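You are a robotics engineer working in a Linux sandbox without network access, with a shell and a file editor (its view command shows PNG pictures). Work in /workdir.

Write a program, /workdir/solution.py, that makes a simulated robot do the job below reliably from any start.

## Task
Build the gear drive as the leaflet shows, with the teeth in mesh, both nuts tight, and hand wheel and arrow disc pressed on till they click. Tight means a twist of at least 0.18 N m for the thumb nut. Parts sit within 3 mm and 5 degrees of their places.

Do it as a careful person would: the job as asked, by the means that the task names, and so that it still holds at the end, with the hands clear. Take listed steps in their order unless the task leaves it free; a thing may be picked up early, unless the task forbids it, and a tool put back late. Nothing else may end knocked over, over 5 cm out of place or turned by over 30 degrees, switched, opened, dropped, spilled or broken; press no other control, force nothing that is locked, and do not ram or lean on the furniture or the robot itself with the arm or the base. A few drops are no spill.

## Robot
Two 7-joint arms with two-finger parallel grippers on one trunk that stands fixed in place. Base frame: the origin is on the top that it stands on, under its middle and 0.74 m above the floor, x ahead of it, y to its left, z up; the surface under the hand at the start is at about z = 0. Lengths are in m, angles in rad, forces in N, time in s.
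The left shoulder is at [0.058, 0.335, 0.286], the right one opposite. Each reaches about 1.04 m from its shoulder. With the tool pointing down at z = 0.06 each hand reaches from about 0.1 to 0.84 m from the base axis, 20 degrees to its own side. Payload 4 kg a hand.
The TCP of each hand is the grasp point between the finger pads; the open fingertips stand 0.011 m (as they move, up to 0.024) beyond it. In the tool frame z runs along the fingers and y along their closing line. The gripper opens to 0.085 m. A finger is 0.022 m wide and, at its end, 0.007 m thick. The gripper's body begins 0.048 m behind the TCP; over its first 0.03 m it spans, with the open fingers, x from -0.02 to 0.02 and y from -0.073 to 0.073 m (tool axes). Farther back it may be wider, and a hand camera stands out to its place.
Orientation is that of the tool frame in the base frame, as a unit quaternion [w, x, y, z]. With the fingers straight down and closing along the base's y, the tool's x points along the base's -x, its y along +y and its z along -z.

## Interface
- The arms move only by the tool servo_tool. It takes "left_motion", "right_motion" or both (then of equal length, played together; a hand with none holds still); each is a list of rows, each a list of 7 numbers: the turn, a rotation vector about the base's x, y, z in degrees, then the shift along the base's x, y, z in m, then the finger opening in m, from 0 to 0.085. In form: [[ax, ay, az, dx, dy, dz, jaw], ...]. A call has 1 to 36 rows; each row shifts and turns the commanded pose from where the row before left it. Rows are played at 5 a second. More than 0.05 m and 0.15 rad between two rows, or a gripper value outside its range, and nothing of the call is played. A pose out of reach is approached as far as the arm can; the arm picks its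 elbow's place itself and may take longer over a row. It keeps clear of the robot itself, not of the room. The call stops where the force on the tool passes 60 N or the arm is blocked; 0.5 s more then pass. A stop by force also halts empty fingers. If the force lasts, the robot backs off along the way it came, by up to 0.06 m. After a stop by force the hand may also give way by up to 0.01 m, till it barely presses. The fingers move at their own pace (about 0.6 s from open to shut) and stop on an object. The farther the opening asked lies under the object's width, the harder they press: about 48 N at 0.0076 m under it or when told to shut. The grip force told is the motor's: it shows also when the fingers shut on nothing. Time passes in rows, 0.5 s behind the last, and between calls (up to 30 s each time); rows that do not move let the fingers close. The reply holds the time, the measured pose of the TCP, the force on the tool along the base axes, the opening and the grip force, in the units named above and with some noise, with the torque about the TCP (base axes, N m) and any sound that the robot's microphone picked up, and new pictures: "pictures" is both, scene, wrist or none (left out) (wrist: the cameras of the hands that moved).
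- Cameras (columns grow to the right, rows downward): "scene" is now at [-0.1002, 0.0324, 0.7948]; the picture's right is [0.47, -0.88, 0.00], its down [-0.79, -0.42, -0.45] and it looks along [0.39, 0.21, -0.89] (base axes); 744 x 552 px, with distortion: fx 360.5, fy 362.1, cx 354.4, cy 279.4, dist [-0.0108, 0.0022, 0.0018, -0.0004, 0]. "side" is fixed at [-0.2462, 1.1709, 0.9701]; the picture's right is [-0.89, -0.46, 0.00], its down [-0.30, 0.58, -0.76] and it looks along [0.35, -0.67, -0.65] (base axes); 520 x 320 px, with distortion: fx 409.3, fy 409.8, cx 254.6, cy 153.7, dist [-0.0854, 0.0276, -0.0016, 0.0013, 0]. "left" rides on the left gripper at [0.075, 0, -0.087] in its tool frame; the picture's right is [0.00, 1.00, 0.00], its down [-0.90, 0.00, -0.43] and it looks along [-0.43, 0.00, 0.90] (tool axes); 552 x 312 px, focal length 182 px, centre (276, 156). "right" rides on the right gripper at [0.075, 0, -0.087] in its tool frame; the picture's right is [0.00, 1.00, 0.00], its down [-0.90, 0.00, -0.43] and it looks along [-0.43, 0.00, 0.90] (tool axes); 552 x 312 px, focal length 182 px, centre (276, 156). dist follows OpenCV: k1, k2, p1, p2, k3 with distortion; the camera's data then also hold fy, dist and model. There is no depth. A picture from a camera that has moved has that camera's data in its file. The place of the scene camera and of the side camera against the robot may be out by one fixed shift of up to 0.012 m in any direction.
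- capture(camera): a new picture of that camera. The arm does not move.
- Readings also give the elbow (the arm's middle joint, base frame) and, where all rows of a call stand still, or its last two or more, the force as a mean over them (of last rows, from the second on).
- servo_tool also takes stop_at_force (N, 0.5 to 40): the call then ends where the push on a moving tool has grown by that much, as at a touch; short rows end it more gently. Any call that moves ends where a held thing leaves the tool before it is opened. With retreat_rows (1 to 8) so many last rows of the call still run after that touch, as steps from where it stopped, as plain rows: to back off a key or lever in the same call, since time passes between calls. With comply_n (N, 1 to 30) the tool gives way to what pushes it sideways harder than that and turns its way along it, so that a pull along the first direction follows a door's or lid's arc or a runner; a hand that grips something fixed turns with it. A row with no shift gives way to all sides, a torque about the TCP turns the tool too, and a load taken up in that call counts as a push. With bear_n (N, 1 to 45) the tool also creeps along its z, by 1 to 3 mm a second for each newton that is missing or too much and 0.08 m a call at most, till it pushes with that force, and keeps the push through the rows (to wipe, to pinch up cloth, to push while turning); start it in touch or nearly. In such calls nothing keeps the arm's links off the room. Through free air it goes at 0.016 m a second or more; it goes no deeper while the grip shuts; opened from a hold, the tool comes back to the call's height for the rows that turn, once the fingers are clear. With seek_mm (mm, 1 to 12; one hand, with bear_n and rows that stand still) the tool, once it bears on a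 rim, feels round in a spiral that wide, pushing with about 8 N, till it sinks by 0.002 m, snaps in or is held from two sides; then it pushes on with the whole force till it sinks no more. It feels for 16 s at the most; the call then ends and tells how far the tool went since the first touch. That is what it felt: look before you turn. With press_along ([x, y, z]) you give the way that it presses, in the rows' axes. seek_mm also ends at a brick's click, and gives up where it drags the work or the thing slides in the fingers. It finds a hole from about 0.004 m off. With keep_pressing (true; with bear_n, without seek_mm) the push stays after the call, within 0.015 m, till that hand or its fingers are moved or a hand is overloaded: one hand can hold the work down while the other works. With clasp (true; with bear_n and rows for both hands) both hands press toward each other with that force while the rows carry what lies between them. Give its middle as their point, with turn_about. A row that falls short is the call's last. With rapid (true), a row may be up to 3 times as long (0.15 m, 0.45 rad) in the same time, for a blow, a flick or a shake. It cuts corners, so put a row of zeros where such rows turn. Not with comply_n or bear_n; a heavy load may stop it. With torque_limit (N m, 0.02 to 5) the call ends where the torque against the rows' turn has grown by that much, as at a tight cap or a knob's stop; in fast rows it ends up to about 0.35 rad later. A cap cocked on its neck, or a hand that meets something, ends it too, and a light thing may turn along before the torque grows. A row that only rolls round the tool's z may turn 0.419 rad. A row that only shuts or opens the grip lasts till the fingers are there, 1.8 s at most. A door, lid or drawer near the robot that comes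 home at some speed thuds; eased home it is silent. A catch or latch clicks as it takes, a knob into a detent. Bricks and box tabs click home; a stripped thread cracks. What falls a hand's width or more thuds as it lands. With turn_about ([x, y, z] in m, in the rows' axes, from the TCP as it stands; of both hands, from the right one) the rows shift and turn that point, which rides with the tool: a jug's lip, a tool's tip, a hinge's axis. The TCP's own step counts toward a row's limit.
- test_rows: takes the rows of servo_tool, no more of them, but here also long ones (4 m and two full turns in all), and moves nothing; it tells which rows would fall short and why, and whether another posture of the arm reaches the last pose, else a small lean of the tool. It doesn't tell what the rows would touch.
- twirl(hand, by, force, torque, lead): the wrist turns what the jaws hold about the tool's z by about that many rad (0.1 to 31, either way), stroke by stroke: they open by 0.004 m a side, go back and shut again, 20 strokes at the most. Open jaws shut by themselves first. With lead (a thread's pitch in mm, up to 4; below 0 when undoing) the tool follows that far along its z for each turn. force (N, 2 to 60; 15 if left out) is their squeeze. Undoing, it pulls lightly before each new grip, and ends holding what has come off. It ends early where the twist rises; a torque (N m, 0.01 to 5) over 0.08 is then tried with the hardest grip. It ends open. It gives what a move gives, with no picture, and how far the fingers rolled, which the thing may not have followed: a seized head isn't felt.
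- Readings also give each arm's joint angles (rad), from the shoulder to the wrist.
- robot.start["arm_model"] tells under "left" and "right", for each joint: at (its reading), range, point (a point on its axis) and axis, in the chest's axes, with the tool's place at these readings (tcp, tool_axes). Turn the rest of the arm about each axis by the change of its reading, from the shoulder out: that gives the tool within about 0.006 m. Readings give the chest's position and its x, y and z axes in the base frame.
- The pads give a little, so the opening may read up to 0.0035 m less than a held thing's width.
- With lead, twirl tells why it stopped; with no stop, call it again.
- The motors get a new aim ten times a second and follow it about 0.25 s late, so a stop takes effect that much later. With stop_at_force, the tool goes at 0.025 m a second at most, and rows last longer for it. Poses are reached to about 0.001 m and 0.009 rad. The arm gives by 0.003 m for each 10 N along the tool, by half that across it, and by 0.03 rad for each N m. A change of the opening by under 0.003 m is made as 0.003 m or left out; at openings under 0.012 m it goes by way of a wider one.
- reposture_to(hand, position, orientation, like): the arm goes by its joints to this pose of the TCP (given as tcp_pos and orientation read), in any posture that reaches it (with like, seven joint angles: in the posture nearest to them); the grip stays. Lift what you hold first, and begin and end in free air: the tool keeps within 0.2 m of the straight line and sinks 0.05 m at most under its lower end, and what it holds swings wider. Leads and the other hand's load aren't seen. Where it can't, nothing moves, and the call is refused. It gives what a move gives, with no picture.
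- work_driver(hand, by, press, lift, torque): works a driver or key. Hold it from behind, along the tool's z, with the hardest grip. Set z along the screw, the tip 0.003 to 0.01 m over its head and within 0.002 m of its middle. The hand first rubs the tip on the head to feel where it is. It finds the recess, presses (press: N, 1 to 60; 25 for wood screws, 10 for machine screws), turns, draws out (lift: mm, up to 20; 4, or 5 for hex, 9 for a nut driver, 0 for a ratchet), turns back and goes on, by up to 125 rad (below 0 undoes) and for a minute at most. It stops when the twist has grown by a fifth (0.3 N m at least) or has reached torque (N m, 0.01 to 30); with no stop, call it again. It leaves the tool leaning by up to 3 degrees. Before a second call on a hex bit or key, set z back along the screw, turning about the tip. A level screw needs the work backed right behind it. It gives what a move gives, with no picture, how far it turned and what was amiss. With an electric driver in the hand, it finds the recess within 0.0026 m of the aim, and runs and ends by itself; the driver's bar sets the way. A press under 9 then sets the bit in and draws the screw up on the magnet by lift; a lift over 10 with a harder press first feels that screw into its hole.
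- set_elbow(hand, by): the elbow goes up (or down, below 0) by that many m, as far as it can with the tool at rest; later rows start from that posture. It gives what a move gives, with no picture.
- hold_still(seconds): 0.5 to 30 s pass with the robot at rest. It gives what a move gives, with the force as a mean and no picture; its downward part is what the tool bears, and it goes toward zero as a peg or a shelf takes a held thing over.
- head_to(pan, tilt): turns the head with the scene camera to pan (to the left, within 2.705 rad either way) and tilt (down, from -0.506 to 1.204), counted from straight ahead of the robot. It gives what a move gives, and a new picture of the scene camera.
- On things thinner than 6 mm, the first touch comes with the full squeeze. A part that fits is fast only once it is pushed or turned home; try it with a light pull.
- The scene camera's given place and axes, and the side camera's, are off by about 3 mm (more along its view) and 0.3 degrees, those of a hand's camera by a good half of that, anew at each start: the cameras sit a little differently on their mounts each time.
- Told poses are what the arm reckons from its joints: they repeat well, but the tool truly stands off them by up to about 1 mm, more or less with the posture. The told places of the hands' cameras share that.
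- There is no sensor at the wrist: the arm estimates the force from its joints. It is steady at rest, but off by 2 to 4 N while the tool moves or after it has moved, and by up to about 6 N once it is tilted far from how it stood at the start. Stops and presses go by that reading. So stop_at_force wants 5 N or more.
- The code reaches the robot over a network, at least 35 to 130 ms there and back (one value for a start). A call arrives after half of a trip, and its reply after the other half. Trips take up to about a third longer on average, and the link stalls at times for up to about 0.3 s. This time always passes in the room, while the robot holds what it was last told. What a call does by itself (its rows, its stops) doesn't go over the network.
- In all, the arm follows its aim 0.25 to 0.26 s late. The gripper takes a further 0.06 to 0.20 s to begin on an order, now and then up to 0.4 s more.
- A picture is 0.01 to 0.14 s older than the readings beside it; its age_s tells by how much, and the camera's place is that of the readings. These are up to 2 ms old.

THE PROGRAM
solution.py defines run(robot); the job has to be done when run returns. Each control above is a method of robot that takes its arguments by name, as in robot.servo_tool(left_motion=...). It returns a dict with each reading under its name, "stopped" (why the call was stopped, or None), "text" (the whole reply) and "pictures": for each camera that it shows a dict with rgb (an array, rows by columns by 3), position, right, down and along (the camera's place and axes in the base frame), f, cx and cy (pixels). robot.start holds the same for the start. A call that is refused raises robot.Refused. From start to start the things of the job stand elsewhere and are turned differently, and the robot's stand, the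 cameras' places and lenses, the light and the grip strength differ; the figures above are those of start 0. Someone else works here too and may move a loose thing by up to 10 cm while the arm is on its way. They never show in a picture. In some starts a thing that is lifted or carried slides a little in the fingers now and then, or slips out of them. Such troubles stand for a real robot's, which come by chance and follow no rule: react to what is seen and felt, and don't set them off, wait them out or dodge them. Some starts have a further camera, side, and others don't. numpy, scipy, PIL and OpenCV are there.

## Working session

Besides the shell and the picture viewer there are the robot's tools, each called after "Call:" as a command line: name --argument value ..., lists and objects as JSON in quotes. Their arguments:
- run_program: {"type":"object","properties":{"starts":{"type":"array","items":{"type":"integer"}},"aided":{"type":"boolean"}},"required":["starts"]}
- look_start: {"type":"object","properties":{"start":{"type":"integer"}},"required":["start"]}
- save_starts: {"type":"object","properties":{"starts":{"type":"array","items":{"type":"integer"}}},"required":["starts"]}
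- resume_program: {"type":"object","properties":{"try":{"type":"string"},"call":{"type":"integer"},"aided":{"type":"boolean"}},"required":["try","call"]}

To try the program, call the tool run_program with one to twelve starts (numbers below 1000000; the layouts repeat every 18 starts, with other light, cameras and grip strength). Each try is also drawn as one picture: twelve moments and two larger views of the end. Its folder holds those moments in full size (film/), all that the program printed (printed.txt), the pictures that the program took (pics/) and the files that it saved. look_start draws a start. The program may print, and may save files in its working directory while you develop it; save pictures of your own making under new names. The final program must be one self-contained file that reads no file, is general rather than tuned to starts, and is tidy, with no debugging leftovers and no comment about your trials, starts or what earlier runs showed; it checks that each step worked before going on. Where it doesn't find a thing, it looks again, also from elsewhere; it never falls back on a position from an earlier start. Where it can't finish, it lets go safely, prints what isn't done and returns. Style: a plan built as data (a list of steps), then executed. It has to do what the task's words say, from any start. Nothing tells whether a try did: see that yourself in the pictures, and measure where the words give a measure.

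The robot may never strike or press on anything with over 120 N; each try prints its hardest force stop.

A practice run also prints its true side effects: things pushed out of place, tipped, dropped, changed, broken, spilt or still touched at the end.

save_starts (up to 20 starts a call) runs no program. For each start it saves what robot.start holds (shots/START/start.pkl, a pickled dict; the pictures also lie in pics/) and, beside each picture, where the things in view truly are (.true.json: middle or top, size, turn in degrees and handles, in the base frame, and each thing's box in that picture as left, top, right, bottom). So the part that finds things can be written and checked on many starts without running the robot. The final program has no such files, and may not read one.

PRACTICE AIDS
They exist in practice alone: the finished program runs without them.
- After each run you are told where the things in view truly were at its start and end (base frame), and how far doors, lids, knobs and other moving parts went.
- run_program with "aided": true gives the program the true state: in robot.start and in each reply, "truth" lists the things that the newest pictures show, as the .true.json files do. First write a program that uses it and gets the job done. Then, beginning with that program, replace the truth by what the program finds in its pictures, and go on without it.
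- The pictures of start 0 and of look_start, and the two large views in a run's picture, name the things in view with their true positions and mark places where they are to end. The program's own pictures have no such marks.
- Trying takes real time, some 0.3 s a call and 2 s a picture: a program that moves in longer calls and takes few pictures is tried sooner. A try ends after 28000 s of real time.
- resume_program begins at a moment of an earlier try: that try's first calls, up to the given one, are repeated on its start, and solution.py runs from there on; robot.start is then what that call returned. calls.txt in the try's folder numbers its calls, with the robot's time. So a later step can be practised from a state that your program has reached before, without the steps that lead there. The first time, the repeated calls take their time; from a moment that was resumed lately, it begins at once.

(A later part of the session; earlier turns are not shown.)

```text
truly, at the start (base frame, m): gear drive bed middle [0.385, 0.304, 0.031], turned -32.0 degrees; red pinion middle [0.633, 0.4, 0.03], turned -135.0 degrees; yellow double gear middle [0.516, 0.403, 0.015], turned -135.0 degrees; green double gear middle [0.571, 0.465, 0.015], turned -135.0 degrees; blue gear middle [0.578, 0.344, 0.02], turned -135.0 degrees; short spacer middle [0.433, 0.456, 0.01], turned 178.0 degrees; short spacer middle [0.416, 0.624, 0.005], turned -91.0 degrees; tall spacer middle [0.384, 0.498, 0.01], turned -146.0 degrees; bridge bar middle [0.134, 0.021, 0.016], turned -44.0 degrees; thumb nut middle [0.12, 0.108, 0.013], turned 31.0 degrees; thumb nut middle [0.09, 0.149, 0.013], turned 127.0 degrees; orange hand wheel middle [0.223, 0.018, 0.02], turned -148.0 degrees; black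 arrow disc middle [0.202, 0.112, 0.011], turned 92.0 degrees; gear drive leaflet middle [0.498, 0.002, 0.133], turned -136.0 degrees; fittings tray middle [0.173, 0.061, 0.007], turned -134.0 degrees; gear tray middle [0.544, 0.431, 0.006], turned -135.0 degrees
truly, at the end (base frame, m): gear drive bed middle [0.385, 0.304, 0.031], turned -32.0 degrees; red pinion middle [0.333, 0.335, 0.037], turned -127.0 degrees; yellow double gear middle [0.367, 0.314, 0.022], turned -172.0 degrees; green double gear middle [0.401, 0.293, 0.032], turned 160.0 degrees; blue gear middle [0.435, 0.272, 0.047], turned -93.0 degrees; short spacer middle [0.401, 0.293, 0.017], turned -105.0 degrees; short spacer middle [0.368, 0.314, 0.036], turned -87.0 degrees; tall spacer middle [0.435, 0.272, 0.022], turned -141.0 degrees; bridge bar middle [0.385, 0.303, 0.046], turned -32.0 degrees; thumb nut middle [0.291, 0.362, 0.062], turned -44.0 degrees; thumb nut middle [0.09, 0.149, 0.013], turned 127.0 degrees; orange hand wheel middle [0.223, 0.018, 0.02], turned -148.0 degrees; black arrow disc middle [0.202, 0.112, 0.011], turned 92.0 degrees
0.2 -0.2  1.1]
[  301 c196 p54]    elbow right [2.241, 0.579, 1.009, 1.95, -0.609, 0.955, -0.3]
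[  305 c199 p54]    at right [129.7 114.4  68.7] [216.  15.] cost 0.88 intr 0.000
[  305 c200 p55]    again [-0.   0.5] share 0.74
[  305 c200 p55]    resting level 0.005 flat 0.76 free 0.79 lean 2.3 [ 0.1 -0.5 -0.2]
[  305 c200 p55]    vs truth [ 0.1 -0.3 -0.5] spin -0.0 lean 0/0 foot 0.005
[  308 c203 p56]    grip [ 5.1  0.  29.5] [ 4.9 -0.7 29.6] w 0.0257 share 0.47
[  314 c206 p56]    at right [293.6 359.4 100.8] [142.  15.] cost 0.30 intr 0.000
[  314 c207 p57]    grip check [ 0.2 -0.  -0.1] 0.0 w 0.0257 share 0.68 slid [ 0.1 -0.   0.1] 0.67
[  314 c207 p57]    vs truth [-0.1  0.4 -0.9] spin -0.0 lean 1/0 foot 0.071
[  314 c207 p57]    bed check [-0.4 -0.5] -0.10 share 0.64
[  317 c209 p57]    lowered gap -0.3 [-0.7  0.5]
[  319 c212 p58]    inspect [-0.1 -0.4 -0.4] 0.0 share 0.73
[  319 c212 p58]    vs truth [ 0.2 -0.5  0.1] spin 0.0 lean 0/0 foot 0.055
[  319 c212 p58] == tighten the thumb nut at -110 mm
tighten the thumb nut at -110 mm: the left arm cannot get there
[  319 c212 p58] == tighten the thumb nut at -110 mm
tighten the thumb nut at -110 mm: the left arm cannot get there
[  319 c212 p58] == tighten the thumb nut at -110 mm
tighten the thumb nut at -110 mm: the left arm cannot get there
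[  319 c212 p58] == tighten the thumb nut at -110 mm
tighten the thumb nut at -110 mm: the left arm cannot get there
[  319 c212 p58] == tighten the thumb nut at -110 mm
tighten the thumb nut at -110 mm: the left arm cannot get there
[  319 c212 p58] == tighten the thumb nut at -110 mm
tighten the thumb nut at -110 mm: the left arm cannot get there
[  319 c212 p58] == tighten the thumb nut at -110 mm
tighten the thumb nut at -110 mm: the left arm cannot get there
[  319 c212 p58] == tighten the thumb nut at -110 mm
tighten the thumb nut at -110 mm: the left arm cannot get there
[  319 c212 p58] == tighten the thumb nut at -110 mm
tighten the thumb nut at -110 mm: the left arm cannot get there
[  319 c212 p58] == tighten the thumb nut at -110 mm
tighten the thumb nut at -110 mm: the left arm cannot get there
[  329 c215 p58]    unwinding right [-0.347, 0.356, 1.21, 1.679, -0.339, 1.344, 0.393]
Not done: tighten the thumb nut at -110 mm; mount the thumb nut at +110 mm; tighten the thumb nut at +110 mm; mount the hand wheel at -60 mm; press the hand wheel at -60 mm; mount the arrow disc at +60 mm; press the arrow disc at +60 mm
[  334 c216 p58] real 484 s, cpu 57 s

start 9: the program ran to its end; ended at 865 s after 467 calls; force stops 0; side effects: none; picture: runs/012_start9/film.png
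truly, at the start (base frame, m): gear drive bed middle [0.196, 0.069, 0.031], turned 171.0 degrees; red pinion middle [0.365, 0.33, 0.03], turned -90.0 degrees; yellow double gear middle [0.28, 0.25, 0.015], turned -90.0 degrees; green double gear middle [0.275, 0.332, 0.015], turned -90.0 degrees; blue gear middle [0.365, 0.252, 0.02], turned -90.0 degrees; short spacer middle [0.18, 0.262, 0.01], turned -73.0 degrees; short spacer middle [0.01, 0.252, 0.005], turned -113.0 degrees; tall spacer middle [0.112, 0.213, 0.01], turned -132.0 degrees; bridge bar middle [0.295, -0.296, 0.016], turned 0.0 degrees; thumb nut middle [0.045, -0.18, 0.008], turned 156.0 degrees; thumb nut middle [0.176, -0.253, 0.013], turned -70.0 degrees; orange hand wheel middle [0.385, -0.219, 0.02], turned 31.0 degrees; black arrow disc middle [0.283, -0.205, 0.011], turned -90.0 degrees; gear drive leaflet middle [0.553, 0.029, 0.133], turned -89.0 degrees; teal t-shirt middle [0.242, 0.588, 0.044], its own corners (two of the hem, then the upper outer ends) [[0.148, 0.58, 0.003], [0.252, 0.606, 0.002], [0.161, 0.459, 0.012], [0.173, 0.647, 0.001]], the middle of its top edge [0.352, 0.556, 0.005], 12% lying open; fittings tray middle [0.295, -0.24, 0.007], turned -90.0 degrees
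truly, at the end (base frame, m): gear drive bed middle [0.196, 0.07, 0.031], turned 171.0 degrees; red pinion middle [0.256, 0.061, 0.037], turned 7.0 degrees; yellow double gear middle [0.216, 0.067, 0.022], turned -19.0 degrees; green double gear middle [0.176, 0.073, 0.032], turned -165.0 degrees; blue gear middle [0.137, 0.08, 0.047], turned -61.0 degrees; short spacer middle [0.177, 0.073, 0.017], turned -70.0 degrees; bridge bar middle [0.197, 0.071, 0.046], turned -9.0 degrees; thumb nut middle [0.305, 0.053, 0.056], turned 87.0 degrees; thumb nut middle [0.087, 0.088, 0.056], turned -142.0 degrees; orange hand wheel middle [0.256, 0.061, 0.067], turned 171.0 degrees; black arrow disc middle [0.137, 0.08, 0.058], turned 171.0 degrees; teal t-shirt middle [0.242, 0.588, 0.044], its own corners (two of the hem, then the upper outer ends) [[0.148, 0.58, 0.003], [0.252, 0.606, 0.002], [0.161, 0.459, 0.012], [0.173, 0.647, 0.001]], the middle of its top edge [0.352, 0.556, 0.005], 12% lying open; gear drive leaflet middle [0.477, -0.464, 0.133], turned -98.0 degrees
c424 p79]    bed check [ 0.2 -0.6] 0.16 share 0.53
[  800 c426 p79]    lowered gap 0.1 [ 0.2 -0.1]
[  803 c429 p80]    inspect [ 0.   0.  -0.9] -0.9 share 0.78
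[  803 c429 p80]    vs truth [-0.4 -0.7 -0.6] spin -0.7 lean 0/0 foot 0.053
[  803 c429 p80] == press the hand wheel at -60 mm
[  805 c431 p80]    at right [255.6  60.4  96. ] [351.1   0. ] cost 0.00 intr 0.000
[  807 c432 p80]    heard snap
[  807 c432 p80]    pressed 25 0.2 [1.2, -1.4, 1.7] snap
[  808 c434 p81]    inspect [ 0.2  0.1 -0.9] -0.8 share 0.78
[  808 c434 p81]    vs truth [-0.6 -0.7 -0.9] spin -0.7 lean 0/0 foot 0.052
[  808 c434 p81] == mount the arrow disc at +60 mm
[  808 c434 p81]    hits 0.6 [(0.91, 287, -206)]
[  818 c436 p81]    unwinding right [-0.415, 0.314, 1.084, 1.676, -0.284, 1.326, 0.33]
[  832 c440 p81]    at left [ 265.7 -270.3  139.8] [252.   0.] cost 0.14 intr 0.000
[  832 c441 p82]    near [(0.87, 248, -237, 2)]
[  834 c443 p82]    at left [ 226.5 -303.   139.8] [252.   0.] cost 0.13 intr 0.000
[  834 c444 p83]    near [(0.85, 248, -238, 2), (0.84, 248, -238, 2)]
[  834 c444 p83]    resting level 0.005 flat 0.70 free 0.81 lean 2.0 [-0.  -0.3 -3. ]
[  837 c446 p83]    at left [ 248.3 -238.6   64.1] [-96.9   0. ] cost 0.03 intr 0.000
[  837 c447 p84]    again [ 0.3 -0.2] share 0.59
[  837 c447 p84]    resting level 0.005 flat 0.63 free 0.73 lean 5.2 [0.1 0.8 0. ]
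[  837 c447 p84]    vs truth [1.1 1.2 0. ] spin 0.5 lean 0/0 foot 0.005
[  840 c450 p85]    grip [-0.   0.  23.8] [ 0.3 -0.  23.8] w 0.0419 share 0.38
[  846 c453 p85]    at left [136.5  79.8  94.8] [170.8   0.1] cost 0.25 intr 0.000
[  846 c454 p86]    grip check [-0.3  0.1  0. ] 1.5 w 0.0419 share 0.39 slid [-0.7  0.2  1.7] 0.44
[  846 c454 p86]    vs truth [ 0.5  1.  -0.3] spin 0.1 lean 1/0 foot 0.07
[  846 c454 p86]    bed check [-0.6 -0.7] -0.23 share 0.54
[  850 c456 p86]    lowered gap 0.6 [-0.4 -0.3]
[  852 c459 p87]    inspect [ 0.3 -0.1 -2.4] -1.2 share 0.60
[  852 c459 p87]    vs truth [-0.2  1.3 -2.1] spin -0.8 lean 0/0 foot 0.053
[  852 c459 p87] == press the arrow disc at +60 mm
[  854 c461 p87]    at left [137.1  80.1  96.3] [171.1   0. ] cost 0.00 intr 0.000
[  856 c462 p87]    pressed 25 0.6 [1.6, 0.6, 3.7] 
[  857 c463 p87]    heard snap
[  857 c463 p87]    pressed 40 -0.5 [1.3, -0.1, 5.2] snap
[  858 c465 p88]    inspect [ 0.5 -0.3 -1.5] -0.5 share 0.53
[  858 c465 p88]    vs truth [-0.4  0.5 -1.5] spin -0.3 lean 0/0 foot 0.052
The gear drive is built.
[  865 c467 p88] real 1436 s, cpu 67 s

start 10: the program ran to its end; ended at 1199 s after 658 calls; force stops 0; side effects: none; picture: runs/012_start10/film.png
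truly, at the start (base frame, m): gear drive bed middle [0.283, 0.049, 0.031], turned 159.0 degrees; red pinion middle [0.415, 0.28, 0.03], turned -90.0 degrees; yellow double gear middle [0.33, 0.2, 0.015], turned -90.0 degrees; green double gear middle [0.325, 0.282, 0.015], turned -90.0 degrees; blue gear middle [0.415, 0.202, 0.02], turned -90.0 degrees; short spacer middle [0.154, 0.296, 0.005], turned 41.0 degrees; short spacer middle [0.195, 0.318, 0.005], turned 48.0 degrees; tall spacer middle [0.106, 0.234, 0.01], turned 170.0 degrees; bridge bar middle [0.345, -0.346, 0.016], turned 0.0 degrees; thumb nut middle [0.162, -0.277, 0.008], turned -1.0 degrees; thumb nut middle [0.22, -0.276, 0.013], turned -84.0 degrees; orange hand wheel middle [0.444, -0.288, 0.02], turned 18.0 degrees; black arrow disc middle [0.35, -0.277, 0.011], turned 14.0 degrees; gear drive leaflet middle [0.595, -0.02, 0.133], turned -90.0 degrees; fittings tray middle [0.345, -0.29, 0.007], turned -90.0 degrees; gear tray middle [0.33, 0.24, 0.006], turned -90.0 degrees
truly, at the end (base frame, m): gear drive bed middle [0.294, 0.033, 0.031], turned -172.0 degrees; red pinion middle [0.353, 0.041, 0.037], turned -154.0 degrees; yellow double gear middle [0.313, 0.035, 0.022], turned -22.0 degrees; green double gear middle [0.274, 0.03, 0.032], turned -10.0 degrees; blue gear middle [0.234, 0.025, 0.047], turned -53.0 degrees; short spacer middle [0.274, 0.03, 0.017], turned 103.0 degrees; short spacer middle [0.313, 0.035, 0.036], turned 52.0 degrees; tall spacer middle [0.234, 0.024, 0.022], turned -164.0 degrees; bridge bar middle [0.294, 0.033, 0.046], turned 8.0 degrees; thumb nut middle [0.403, 0.048, 0.056], turned -19.0 degrees; thumb nut middle [0.185, 0.017, 0.056], turned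 -134.0 degrees; orange hand wheel middle [0.353, 0.041, 0.067], turned -171.0 degrees; black arrow disc middle [0.234, 0.025, 0.058], turned -175.0 degrees; teal t-shirt middle [0.292, 0.538, 0.044], its own corners (two of the hem, then the upper outer ends) [[0.198, 0.53, 0.003], [0.302, 0.556, 0.002], [0.211, 0.409, 0.012], [0.223, 0.597, 0.001]], the middle of its top edge [0.402, 0.506, 0.005], 12% lying open
cost 0.76 intr 0.000
[ 1150 c622 p133]    grip check [-0.2 -0.2 -0. ] 0.2 w 0.048 share 0.63 slid [-0.5  0.   0.9] 0.66
[ 1150 c622 p133]    vs truth [ 0.3 -0.  -0.9] spin -0.6 lean 0/1 foot 0.071
[ 1150 c622 p133]    bed check [ 1.  -0.1] 0.11 share 0.76
[ 1154 c624 p133]    lowered gap -0.3 [-0.4 -0.6]
[ 1156 c627 p134]    inspect [-0.5  0.7 -1. ] 0.1 share 0.72
[ 1156 c627 p134]    vs truth [-0.6 -0.7 -0.7] spin -1.1 lean 0/0 foot 0.053
[ 1156 c627 p134] == press the hand wheel at -60 mm
[ 1158 c629 p134]    at right [352.8  40.9  96. ] [-172.3    0. ] cost 0.05 intr 0.000
[ 1160 c630 p134]    heard snap
[ 1160 c630 p134]    pressed 25 0.6 [-0.3, -0.1, 1.6] snap
[ 1162 c632 p135]    inspect [-0.2  0.4 -1.2] 0.2 share 0.78
[ 1162 c632 p135]    vs truth [ 0.  -0.4 -1.2] spin -1.0 lean 0/0 foot 0.052
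[ 1162 c632 p135] == mount the arrow disc at +60 mm
[ 1162 c632 p135]    hits 0.6 [(0.86, 361, -283), (0.02, 238, -14), (-0.42, 394, -736), (-0.46, 128, -734)]
[ 1166 c634 p135]    at right [ 293.9 -283.1  139.8] [180.   0.] cost 0.15 intr 0.000
[ 1166 c635 p136]    near [(0.88, 348, -277, 2)]
[ 1166 c635 p136]    resting level 0.005 flat 0.83 free 0.86 lean 6.2 [-1.1  0.4 -1.7]
[ 1169 c637 p136]    at right [ 349.  -277.7   64.1] [193.9   0. ] cost 0.04 intr 0.000
[ 1169 c638 p137]    again [-0.1 -0.1] share 0.67
[ 1169 c638 p137]    resting level 0.005 flat 0.74 free 0.77 lean 1.4 [ 0.1  0.2 -0.4]
[ 1169 c638 p137]    vs truth [0.9 0.3 0. ] spin 0.3 lean 0/0 foot 0.005
[ 1172 c641 p138]    grip [ 0.   0.  24.3] [ 0.  -0.5 24.3] w 0.042 share 0.59
[ 1180 c644 p138]    at right [233.9  25.3  95.3] [6.7 0.1] cost 0.47 intr 0.000
[ 1180 c645 p139]    grip check [0.1 0.2 0. ] 0.1 w 0.042 share 0.57 slid [-0.7 -0.1  1.4] 0.74
[ 1180 c645 p139]    vs truth [-0.5 -0.5 -0.1] spin 1.6 lean 0/0 foot 0.071
[ 1180 c645 p139]    bed check [-0.2  0.3] -0.01 share 0.70
[ 1183 c647 p139]    lowered gap -1.2 [-0.7  0.3]
[ 1186 c650 p140]    inspect [-0.1  0.2 -1.8] -0.7 share 0.76
[ 1186 c650 p140]    vs truth [ 0.2 -0.5 -1.5] spin 2.2 lean 0/0 foot 0.053
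[ 1186 c650 p140] == press the arrow disc at +60 mm
[ 1187 c652 p140]    at right [234.   24.7  96.3] [7.7 0. ] cost 0.01 intr 0.000
[ 1189 c653 p140]    heard snap
[ 1189 c653 p140]    pressed 25 0.2 [-0.8, -0.6, 0.9] snap
[ 1190 c655 p141]    inspect [-0.4  0.1 -0.7] -0.8 share 0.70
[ 1190 c655 p141]    vs truth [ 0.4 -0.4 -0.7] spin 1.9 lean 0/0 foot 0.052
The gear drive is built.
[ 1199 c658 p141] real 1797 s, cpu 211 s

start 12: the program ran to its end; ended at 1265 s after 750 calls; force stops 0; side effects: none; picture: runs/012_start12/film.png
truly, at the start (base frame, m): gear drive bed middle [0.306, -0.159, 0.031], turned 7.0 degrees; red pinion middle [0.415, 0.23, 0.03], turned -90.0 degrees; yellow double gear middle [0.33, 0.15, 0.015], turned -90.0 degrees; green double gear middle [0.325, 0.232, 0.015], turned -90.0 degrees; blue gear middle [0.415, 0.152, 0.02], turned -90.0 degrees; short spacer middle [0.155, 0.124, 0.005], turned -162.0 degrees; short spacer middle [0.125, 0.222, 0.005], turned 139.0 degrees; tall spacer middle [0.081, 0.167, 0.01], turned -28.0 degrees; bridge bar middle [0.345, -0.396, 0.016], turned 0.0 degrees; thumb nut middle [0.113, -0.252, 0.008], turned 138.0 degrees; thumb nut middle [0.24, -0.293, 0.013], turned 101.0 degrees; orange hand wheel middle [0.408, -0.329, 0.02], turned 49.0 degrees; black arrow disc middle [0.324, -0.271, 0.011], turned 138.0 degrees; gear drive leaflet middle [0.599, -0.051, 0.133], turned -91.0 degrees; fittings tray middle [0.345, -0.34, 0.007], turned -90.0 degrees; gear tray middle [0.33, 0.19, 0.006], turned -90.0 degrees
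truly, at the end (base frame, m): gear drive bed middle [0.318, -0.139, 0.031], turned -4.0 degrees; red pinion middle [0.258, -0.135, 0.037], turned -168.0 degrees; yellow double gear middle [0.298, -0.137, 0.022], turned -137.0 degrees; green double gear middle [0.338, -0.14, 0.032], turned -157.0 degrees; blue gear middle [0.378, -0.142, 0.047], turned -57.0 degrees; short spacer middle [0.298, -0.137, 0.036], turned -102.0 degrees; tall spacer middle [0.378, -0.142, 0.022], turned 18.0 degrees; bridge bar middle [0.317, -0.138, 0.046], turned -4.0 degrees; thumb nut middle [0.428, -0.146, 0.056], turned 74.0 degrees; thumb nut middle [0.208, -0.131, 0.056], turned -47.0 degrees; orange hand wheel middle [0.373, -0.347, 0.02], turned 50.0 degrees; black arrow disc middle [0.288, -0.292, 0.011], turned 140.0 degrees; teal t-shirt middle [0.292, 0.488, 0.044], its own corners (two of the hem, then the upper outer ends) [[0.198, 0.48, 0.003], [0.302, 0.506, 0.002], [0.211, 0.359, 0.012], [0.223, 0.547, 0.001]], the middle of its top edge [0.402, 0.456, 0.005], 12% lying open; gear drive leaflet middle [0.339, -0.556, 0.029], turned -86.0 degrees
00 p184]    hits 0.6 [(0.32, 371, -319)]
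[ 1196 c702 p184]    at left [130.2  90.5 272.4] [252.   0.] cost 0.13 intr 0.000
[ 1196 c703 p185]    hits 0.6 [(0.32, 371, -319)]
[ 1205 c707 p185]    at right [ 131.1 -490.1  271.9] [108.   0.] cost 0.14 intr 0.000
[ 1205 c708 p186]    hits 0.6 [(0.32, 371, -319)]
[ 1209 c710 p186]    at right [ 381.1 -440.1  271.9] [108.   0.] cost 0.13 intr 0.000
[ 1209 c711 p187]    hits 0.6 [(0.32, 371, -319)]
[ 1213 c713 p187]    at right [361.1 -90.1 271.9] [108.   0.] cost 0.13 intr 0.000
[ 1213 c714 p188]    hits 0.6 [(0.32, 371, -319)]
[ 1216 c716 p188]    at right [131.1 -90.1 271.9] [108.   0.] cost 0.13 intr 0.000
[ 1216 c717 p189]    hits 0.6 [(0.32, 371, -319)]
[ 1216 c717 p189]    hits 0.35 [(0.32, 371, -319)]
[ 1216 c717 p189]    hits 0.35 [(0.32, 371, -319)]
mount the hand wheel at -60 mm: the hand wheel is nowhere to be seen
[ 1216 c717 p189] == mount the hand wheel at -60 mm
[ 1216 c717 p189]    hits 0.6 [(0.32, 371, -319)]
[ 1216 c717 p189]    hits 0.6 [(0.32, 371, -319)]
[ 1223 c722 p192]    hits 0.55 [(0.33, 371, -319)]
[ 1228 c724 p192]    at left [130.2 490.5 272.4] [252.   0.] cost 0.14 intr 0.000
[ 1228 c725 p193]    hits 0.6 [(0.33, 371, -319)]
[ 1231 c727 p193]    at left [380.2 440.5 272.4] [252.   0.] cost 0.13 intr 0.000
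[ 1231 c728 p194]    hits 0.6 [(0.33, 371, -319)]
[ 1235 c730 p194]    at left [360.2  90.5 272.4] [252.   0.] cost 0.13 intr 0.000
[ 1235 c731 p195]    hits 0.6 [(0.33, 371, -319)]
[ 1238 c733 p195]    at left [130.2  90.5 272.4] [252.   0.] cost 0.13 intr 0.000
[ 1238 c734 p196]    hits 0.6 [(0.33, 371, -319)]
[ 1247 c738 p196]    at right [ 131.1 -490.1  271.9] [108.   0.] cost 0.14 intr 0.000
[ 1247 c739 p197]    hits 0.6 [(0.33, 371, -319)]
[ 1251 c741 p197]    at right [ 381.1 -440.1  271.9] [108.   0.] cost 0.13 intr 0.000
[ 1251 c742 p198]    hits 0.6 [(0.33, 371, -319)]
[ 1255 c744 p198]    at right [361.1 -90.1 271.9] [108.   0.] cost 0.13 intr 0.000
[ 1255 c745 p199]    hits 0.6 [(0.33, 371, -319)]
[ 1258 c747 p199]    at right [131.1 -90.1 271.9] [108.   0.] cost 0.13 intr 0.000
[ 1258 c748 p200]    hits 0.6 [(0.33, 371, -319)]
[ 1258 c748 p200]    hits 0.35 [(0.33, 371, -319)]
[ 1258 c748 p200]    hits 0.35 [(0.33, 371, -319)]
mount the hand wheel at -60 mm: the hand wheel is nowhere to be seen
Not done: mount the hand wheel at -60 mm; press the hand wheel at -60 mm; mount the arrow disc at +60 mm; press the arrow disc at +60 mm
[ 1265 c750 p200] real 1841 s, cpu 211 s

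start 13: the program ran to its end; ended at 1098 s after 617 calls; force stops 2, the hardest at 60 N; side effects: none; picture: runs/012_start13/film.png
truly, at the start (base frame, m): gear drive bed middle [0.303, -0.161, 0.031], turned -13.0 degrees; red pinion middle [0.415, 0.18, 0.03], turned -90.0 degrees; yellow double gear middle [0.33, 0.1, 0.015], turned -90.0 degrees; green double gear middle [0.325, 0.182, 0.015], turned -90.0 degrees; blue gear middle [0.415, 0.102, 0.02], turned -90.0 degrees; short spacer middle [0.173, 0.177, 0.005], turned -66.0 degrees; short spacer middle [0.235, 0.235, 0.005], turned -11.0 degrees; tall spacer middle [0.111, 0.19, 0.01], turned -175.0 degrees; bridge bar middle [0.332, -0.431, 0.016], turned 1.0 degrees; thumb nut middle [0.21, -0.334, 0.013], turned -159.0 degrees; thumb nut middle [0.148, -0.392, 0.008], turned 68.0 degrees; orange hand wheel middle [0.407, -0.369, 0.02], turned -137.0 degrees; black arrow disc middle [0.329, -0.36, 0.011], turned -147.0 degrees; gear drive leaflet middle [0.588, -0.123, 0.133], turned -89.0 degrees; fittings tray middle [0.331, -0.375, 0.007], turned -89.0 degrees; gear tray middle [0.33, 0.14, 0.006], turned -90.0 degrees
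truly, at the end (base frame, m): gear drive bed middle [0.304, -0.16, 0.031], turned -13.0 degrees; red pinion middle [0.245, -0.146, 0.037], turned -119.0 degrees; yellow double gear middle [0.284, -0.156, 0.022], turned -114.0 degrees; green double gear middle [0.323, -0.165, 0.032], turned -25.0 degrees; blue gear middle [0.362, -0.174, 0.047], turned -60.0 degrees; short spacer middle [0.323, -0.165, 0.017], turned -79.0 degrees; short spacer middle [0.284, -0.156, 0.036], turned 66.0 degrees; tall spacer middle [0.362, -0.174, 0.022], turned -170.0 degrees; bridge bar middle [0.304, -0.16, 0.046], turned -14.0 degrees; thumb nut middle [0.411, -0.186, 0.056], turned 88.0 degrees; thumb nut middle [0.196, -0.135, 0.056], turned 18.0 degrees; orange hand wheel middle [0.245, -0.146, 0.067], turned -13.0 degrees; black arrow disc middle [0.362, -0.174, 0.058], turned -6.0 degrees; teal t-shirt middle [0.292, 0.438, 0.044], its own corners (two of the hem, then the upper outer ends) [[0.198, 0.43, 0.003], [0.302, 0.456, 0.002], [0.211, 0.309, 0.012], [0.223, 0.497, 0.001]], the middle of its top edge [0.402, 0.406, 0.005], 12% lying open
[ 243.7 -148.1   94.8] [-192.6   -0. ] cost 0.33 intr 0.000
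[ 1050 c582 p83]    grip check [-0.1 -0.  -0. ] 0.8 w 0.048 share 0.60 slid [-0.5 -0.   0.8] 0.67
[ 1050 c582 p83]    vs truth [ 1.1  0.  -0.2] spin 0.1 lean 0/0 foot 0.072
[ 1050 c582 p83]    bed check [-0.3  0.7] -0.27 share 0.58
[ 1054 c584 p83]    lowered gap -0.2 [0.4 1.1]
[ 1056 c587 p84]    inspect [-0.2  0.5 -0.8] 1.2 share 0.80
[ 1056 c587 p84]    vs truth [-0.4  0.1 -0.5] spin 1.7 lean 0/0 foot 0.053
[ 1056 c587 p84] == press the hand wheel at -60 mm
[ 1058 c589 p84]    at right [ 244.7 -147.4   96. ] [167.2   0. ] cost 0.00 intr 0.000
[ 1060 c590 p84]    heard snap
[ 1060 c590 p84]    pressed 25 0.5 [-1.2, 0.2, -0.9] snap
[ 1061 c592 p85]    inspect [ 0.   0.6 -0.8] 1.5 share 0.78
[ 1061 c592 p85]    vs truth [-0.2 -0.8 -0.8] spin 1.6 lean 0/0 foot 0.052
[ 1061 c592 p85] == mount the arrow disc at +60 mm
[ 1061 c592 p85]    hits 0.6 [(0.85, 335, -366), (-0.48, 27, 603), (-0.49, 25, 601)]
[ 1065 c594 p85]    at right [ 271.6 -344.6  140.1] [162.   0.] cost 0.15 intr 0.000
[ 1065 c595 p86]    near [(0.88, 329, -359, 2)]
[ 1065 c595 p86]    resting level 0.005 flat 0.81 free 0.83 lean 4.7 [ 0.4 -0.3 -0.7]
[ 1068 c597 p86]    at right [ 329.6 -359.9   64.1] [-147.6    0. ] cost 0.13 intr 0.000
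[ 1068 c598 p87]    again [-0.1 -0.3] share 0.70
[ 1068 c598 p87]    resting level 0.005 flat 0.74 free 0.77 lean 0.9 [ 0.   0.  -0.5]
[ 1068 c598 p87]    vs truth [0.5 0.2 0. ] spin -0.8 lean 0/0 foot 0.005
[ 1072 c601 p88]    grip [ 0.7  0.  24.2] [ 0.9 -0.7 24.2] w 0.042 share 0.58
[ 1079 c604 p88]    at right [ 362.6 -173.6   95.2] [-11.    0.2] cost 0.39 intr 0.000
[ 1079 c605 p89]    grip check [-0.3 -0.   0. ] 7.6 w 0.0416 share 0.51 slid [-0.6  0.1  0.9] 0.56
[ 1079 c605 p89]    vs truth [-0.3 -0.2  0.2] spin -10.9 lean 1/0 foot 0.071
[ 1079 c605 p89]    bed check [-0.2 -0. ] 0.06 share 0.62
[ 1082 c607 p89]    lowered gap -0.1 [ 0.  -0.5]
[ 1085 c610 p90]    inspect [ 0.5 -0.2 -0.3] 3.7 share 0.64
[ 1085 c610 p90]    vs truth [ 0.  -0.3 -0. ] spin -3.0 lean 0/0 foot 0.053
[ 1085 c610 p90] == press the arrow disc at +60 mm
[ 1087 c612 p90]    at right [ 361.6 -174.    96.3] [-12.8   0. ] cost 0.00 intr 0.000
[ 1088 c613 p90]    heard snap
[ 1088 c613 p90]    pressed 25 0.0 [-0.7, -0.9, -1.4] snap
[ 1090 c615 p91]    inspect [ 0.2 -0.2 -0.9] 4.7 share 0.70
[ 1090 c615 p91]    vs truth [-0.2 -0.2 -0.9] spin -2.1 lean 0/0 foot 0.052
The gear drive is built.
[ 1098 c617 p91] real 1887 s, cpu 66 s
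```

```bash
cd /workdir && ls runs | tail -20 && cat dev/src/10_head.py dev/src/20_plan.py
```

```text
007_start14
008_start14
009_start11
010_start0
010_start3
010_start6
010_start9
011_start0
012_start0
012_start1
012_start10
012_start12
012_start13
012_start2
012_start4
012_start5
012_start6
012_start7
012_start8
012_start9
"""Builds the gear drive of the leaflet: PLAN lists the steps and Job carries them out.

Lengths are in metres and angles in radians, except in the tables of the kit (millimetres).
A frame is a 4 x 4 matrix. A tool pose is (x, y, z, yaw, tilt): the fingers close across the
heading `yaw` and point down, swung toward that heading by `tilt`.
"""
import itertools
from contextlib import suppress
from dataclasses import dataclass

import cv2
import numpy as np
from scipy.spatial.transform import Rotation

MM = 0.001
DEG = np.pi / 180
TURN = 2 * np.pi


class Setback(Exception):
    """An attempt at a step did not work; the step may be tried again."""


class OutOfReach(Setback):
    """The arm has no way to any of the poses that would do."""


# ---------------------------------------------------------------- geometry

def wrap(angle, period=TURN):
    return (angle + period / 2) % period - period / 2


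def length(vectors):
    return np.linalg.norm(vectors, axis=-1)


def unit(vectors):
    return vectors / (length(vectors)[..., None] + 1e-12)


def frame(x=0.0, y=0.0, z=0.0, yaw=0.0, pitch=0.0):
    """The frame at a point, turned about z and then about its own y. Takes arrays too."""
    x, y, z, yaw, pitch = np.broadcast_arrays(x, y, z, yaw, pitch)
    cy, sy, cp, sp, o = np.cos(yaw), np.sin(yaw), np.cos(pitch), np.sin(pitch), 0.0 * x
    cells = [cy * cp, -sy, cy * sp, x, sy * cp, cy, sy * sp, y, -sp, o, cp, z, o, o, o, o + 1]
    return np.stack(cells, -1).reshape(x.shape + (4, 4))


def nudge(values):
    """The frame shifted by the first three values and turned by the rotation vector after them."""
    moved = frame(*values[:3])
    moved[:3, :3] = Rotation.from_rotvec(values[3:6]).as_matrix()
    return moved


def between(start, end, shares):
    """Frames on the straight way from one frame to another."""
    gap = within(start, end)
    values = np.r_[gap[:3, 3], Rotation.from_matrix(gap[:3, :3]).as_rotvec()]
    return np.array([start @ nudge(share * values) for share in shares])


def apart(one, other):
    """The distance and the angle between two frames."""
    gap = within(one, other)
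    return np.array([length(gap[:3, 3]), Rotation.from_matrix(gap[:3, :3]).magnitude()])


def carry(frames, points):
    """Points given in a frame (or in each of many), told in the frame outside."""
    turned = np.asarray(points, float) @ np.swapaxes(frames[..., :3, :3], -1, -2)
    return turned + (frames[:3, 3] if frames.ndim == 2 else frames[..., None, :3, 3])


def within(outer, inner):
    """The frame `inner` as seen from the frame `outer`."""
    return np.linalg.inv(outer) @ inner


def yaw_of(place):
    return np.arctan2(place[1, 0] - place[0, 1], place[0, 0] + place[1, 1])


def combinations(*choices):
    """Every way to choose one of each, as one array for each choice."""
    return np.array(list(itertools.product(*choices)), float).T


def lean_of(place):
    return np.arccos(np.clip(place[2, 2], -1, 1))


# ---------------------------------------------------------------- the kit

class Prism:
    """An upright prism over an outline; a clockwise outline is a hole, a flat one a marking."""

    def __init__(self, outline, low, high, radius=0.0):
        self.outline = np.array(outline, float) * MM
        self.low, self.high, self.radius = low * MM, high * MM, radius * MM
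        self.solid = high > low and cv2.contourArea(np.float32(outline), True) > 0

    def samples(self):
        """Points along the outline and the normals there, away from the material."""
        points, normals = [], []
        for a, b in zip(self.outline, np.roll(self.outline, -1, 0)):
            count = max(1, round(np.sqrt(length(b - a) / MM) * 3 - 3))
            for share in (np.arange(count) + 1) / (count + 1):
                points.append(a + share * (b - a))
                normals.append(unit(np.array([b[1] - a[1], a[0] - b[0]])))
        return np.array(points), np.array(normals)


def cylinder(radius, low, high, x=0.0, way=1):
    angles = way * np.linspace(0, TURN, 4 * round(4 + radius / 2), endpoint=False)
    return Prism(np.c_[x + radius * np.cos(angles), radius * np.sin(angles)], low, high, radius)


def hole(radius, low, high, x=0.0):
    return cylinder(radius, low, high, x, way=-1)


def box(x0, x1, y0, y1, low, high):
    return Prism([(x0, y0), (x1, y0), (x1, y1), (x0, y1)], low, high)


def toothed(teeth, low, high):
    """A gear wheel. On its x axis the small one has a tooth and the large one a gap."""
    flank = [(-3.0, 1.9), (0.0, 1.6), (2.2, 0.6)]
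    tooth = np.array([1.25 * teeth + r - 1j * w for r, w in flank]
                     + [1.25 * teeth + r + 1j * w for r, w in flank[::-1]])
    angles = (np.arange(teeth) + (0.5 if teeth == LARGE else 0)) * TURN / teeth
    outline = (np.exp(1j * angles)[:, None] * tooth).ravel()
    return Prism(np.c_[outline.real, outline.imag], low, high)


class Shape:
    """A part made of prisms, its origin in the middle of its foot."""

    CELL, BEVEL = 0.25 * MM, 0.6 * MM

    def __init__(self, name, colour, prisms, width=0, tips=(0, 0), symmetry=0):
        self.name, self.colour, self.prisms = name, colour, prisms
        self.width = width * MM                # where the fingers take it
        self.tips = np.array(tips) * MM        # lowest and highest place for the fingertips
        self.symmetry = symmetry * DEG         # the turn after which it looks alike; 0 if round
        self.height = max(prism.high for prism in prisms)
        self.radius = max(length(prism.outline).max() for prism in prisms)
        self.relief = np.zeros((2 * int(self.radius / self.CELL) + 9,) * 2, np.float32)
        rims = []
        for prism in prisms:
            cells = np.int32(np.round(prism.outline / self.CELL)) + len(self.relief) // 2
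            cv2.fillPoly(self.relief, [cells], prism.high if prism.solid else prism.low)
            points, normals = prism.samples()
            one = np.ones(len(points))
            for z, other in sorted({(prism.low, prism.high), (prism.high, prism.low)}):
                inset = np.sign(other - z) * self.BEVEL if prism.solid and prism.radius else 0
                rims.append(np.c_[points, (z + inset) * one, normals, 0 * one, (other - z) * one])
        self.rims = np.vstack(rims)

    def contains(self, points):
        cells = np.round(points[..., :2] / self.CELL).astype(int) + len(self.relief) // 2
        cells = cells.clip(0, len(self.relief) - 1)
        return (points[..., 2] > 0) & (points[..., 2] < self.relief[cells[..., 1], cells[..., 0]])

    def edges(self, eye, focal):
        """The edge points that a camera at `eye` can make out, and the edges' directions there."""
        points, normals, wall = self.rims[:, :3], self.rims[:, 3:6], self.rims[:, 6]
        facing = (unit(eye - points) * normals).sum(1)
        wall_pixels = np.abs(wall) * facing * focal / length(eye - points)
        keep = np.where(wall > 0, facing > 0, (wall_pixels <= 0) | (wall_pixels > 3.5))
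        points, normals = points[keep], normals[keep]
        ways = np.cross([0, 0, 1], normals)
        for prism in self.prisms:
            centre = prism.outline.mean(0)
            away = eye[:2] - centre
            if prism.solid and prism.radius and length(away) > prism.radius + 0.2 * abs(eye[2]):
                heights = np.arange(prism.low + 1.5 * MM, prism.high - MM, 2 * MM)
                for side in (-1, 1):
                    angle = np.arctan2(away[1], away[0]) + side * np.arccos(prism.radius / length(away))
                    out = np.tile([np.cos(angle), np.sin(angle), 0], (len(heights), 1))
                    points = np.vstack([points, np.c_[centre + prism.radius * out[:, :2], heights]])
                    normals = np.vstack([normals, out])
                    ways = np.vstack([ways, 0 * out + [0, 0, 1]])
        steps = np.arange(1, 60, 1.5)[:, None, None] * MM
        hidden = self.contains(points + 0.5 * MM * normals + steps * unit(eye - points)).any(0)
        return points[~hidden], ways[~hidden]

    def faces(self, place):
        """The faces of the part standing at `place`: together they cover its silhouette."""
        for prism in self.prisms:
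            if prism.solid:
                one = np.ones(len(prism.outline))
                low, high = (carry(place, np.c_[prism.outline, z * one]) for z in (prism.low, prism.high))
                yield np.stack([low, high])
                yield np.stack([low, high, np.roll(high, 1, 0), np.roll(low, 1, 0)], 1)


TRAY, RIM = 5 * MM, 13 * MM                        # heights of a tray's floor and of its rim
SMALL, LARGE = 12, 20                              # numbers of teeth
SHAFTS = {-60: 35.5, -20: 52, 20: 52, 60: 45.5}    # place along the bed: height
POSTS = (-110, 110)

PINS = Shape("shafts and posts", "grey", [cylinder(2.8, 12, top, x) for x, top in SHAFTS.items()]
             + [cylinder(8, 10, 43, x) for x in POSTS] + [cylinder(2.8, 43, 61, x) for x in POSTS])
BED = Shape("bed", "grey", [box(-129.5, 129.5, -44.6, 44.6, 0, 9.5)]
            + [box(x - 23.5, x + 23.5, -29.7, -24.8, 10, 10) for x in (-60, 60)]
            + [cylinder(8, 10, 12, x) for x in SHAFTS] + PINS.prisms)
SHORT = Shape("short spacer", "white", [cylinder(9, 0, 10), hole(3.1, 0, 10)], 18, (1.5, 5))
TALL = Shape("tall spacer", "black", [cylinder(8.8, 0.3, 19.7), hole(3.1, 0, 20)], 18, (4, 14))
RED = Shape("red pinion", "red", [toothed(SMALL, 0, 9), cylinder(7.5, 9, 40), cylinder(4.5, 40, 49)],
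            15, (17, 25), 30)
YELLOW, GREEN = (Shape(colour + " double gear", colour,
                       [toothed(LARGE, 0, 9), toothed(SMALL, 9, 19), hole(3.3, 0, 19)], 54, (1.5, 4), 90)
                 for colour in ("yellow", "green"))
BLUE = Shape("blue gear", "blue", [toothed(LARGE, 0, 9), cylinder(7.5, 9, 20), cylinder(4.5, 20, 29)],
             54, (1.5, 4), 18)
BAR = Shape("bridge bar", "white", [box(-123, 123, -13, 13, 0, 6)]
            + [hole(3.65, 0, 6, x) for x in (-110, -20, 20, 110)]
            + [hole(8, 0, 6, x) for x in (-60, 60)], 26, (-0.5, 1), 180)
NUT = Shape("thumb nut", "black", [cylinder(13, 4, 14.6), hole(3.1, 0, 15)], 26, (4, 10))
WHEEL = Shape("hand wheel", "orange", [cylinder(24, 0, 12), hole(4.7, 0, 12), cylinder(4, 12, 30, 17)],
              48, (2, 7), 360)
DISC = Shape("arrow disc", "black",
             [cylinder(21, 0.6, 12), hole(4.7, 0, 12), Prism([(-6, 7), (6, 7), (0, 20)], 12, 12)],
             42, (2, 7), 360)


# ---------------------------------------------------------------- the plan

@dataclass(frozen=True)
class Step:
    action: str             # the method of Job that does it
    part: Shape
    x: float                # the part's place along the bed, from TURN to SLOW
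    z: float                # the height of its foot afterwards
    entry: float = 61       # the height of the tip of what it slides onto
    meshes: Shape = None    # the gear whose teeth it meets

    def __str__(self):
        return f"{self.action} the {self.part.name} at {self.x:+} mm"


PLAN = [
    Step("mount", SHORT, 20, 12, SHAFTS[20]),
    Step("mount", TALL, 60, 12, SHAFTS[60]),
    Step("mount", RED, -60, 12, SHAFTS[-60]),
    Step("mount", YELLOW, -20, 12, SHAFTS[-20], meshes=RED),
    Step("mount", SHORT, -20, 31, SHAFTS[-20]),
    Step("mount", GREEN, 20, 22, SHAFTS[20], meshes=YELLOW),
    Step("mount", BLUE, 60, 32, SHAFTS[60], meshes=GREEN),
    Step("mount", BAR, 0, 43),
    Step("mount", NUT, -110, 55),
    Step("tighten", NUT, -110, 49),
    Step("mount", NUT, 110, 55),
    Step("tighten", NUT, 110, 49),
    Step("mount", WHEEL, -60, 53.3),
    Step("press", WHEEL, -60, 52),
    Step("mount", DISC, 60, 53.3),
    Step("press", DISC, 60, 52),
]
PITCH = 1 * MM      # of the studs' thread
TIGHT = 0.27        # N m, half as much again as is asked
ATTEMPTS = 10       # at each step
```

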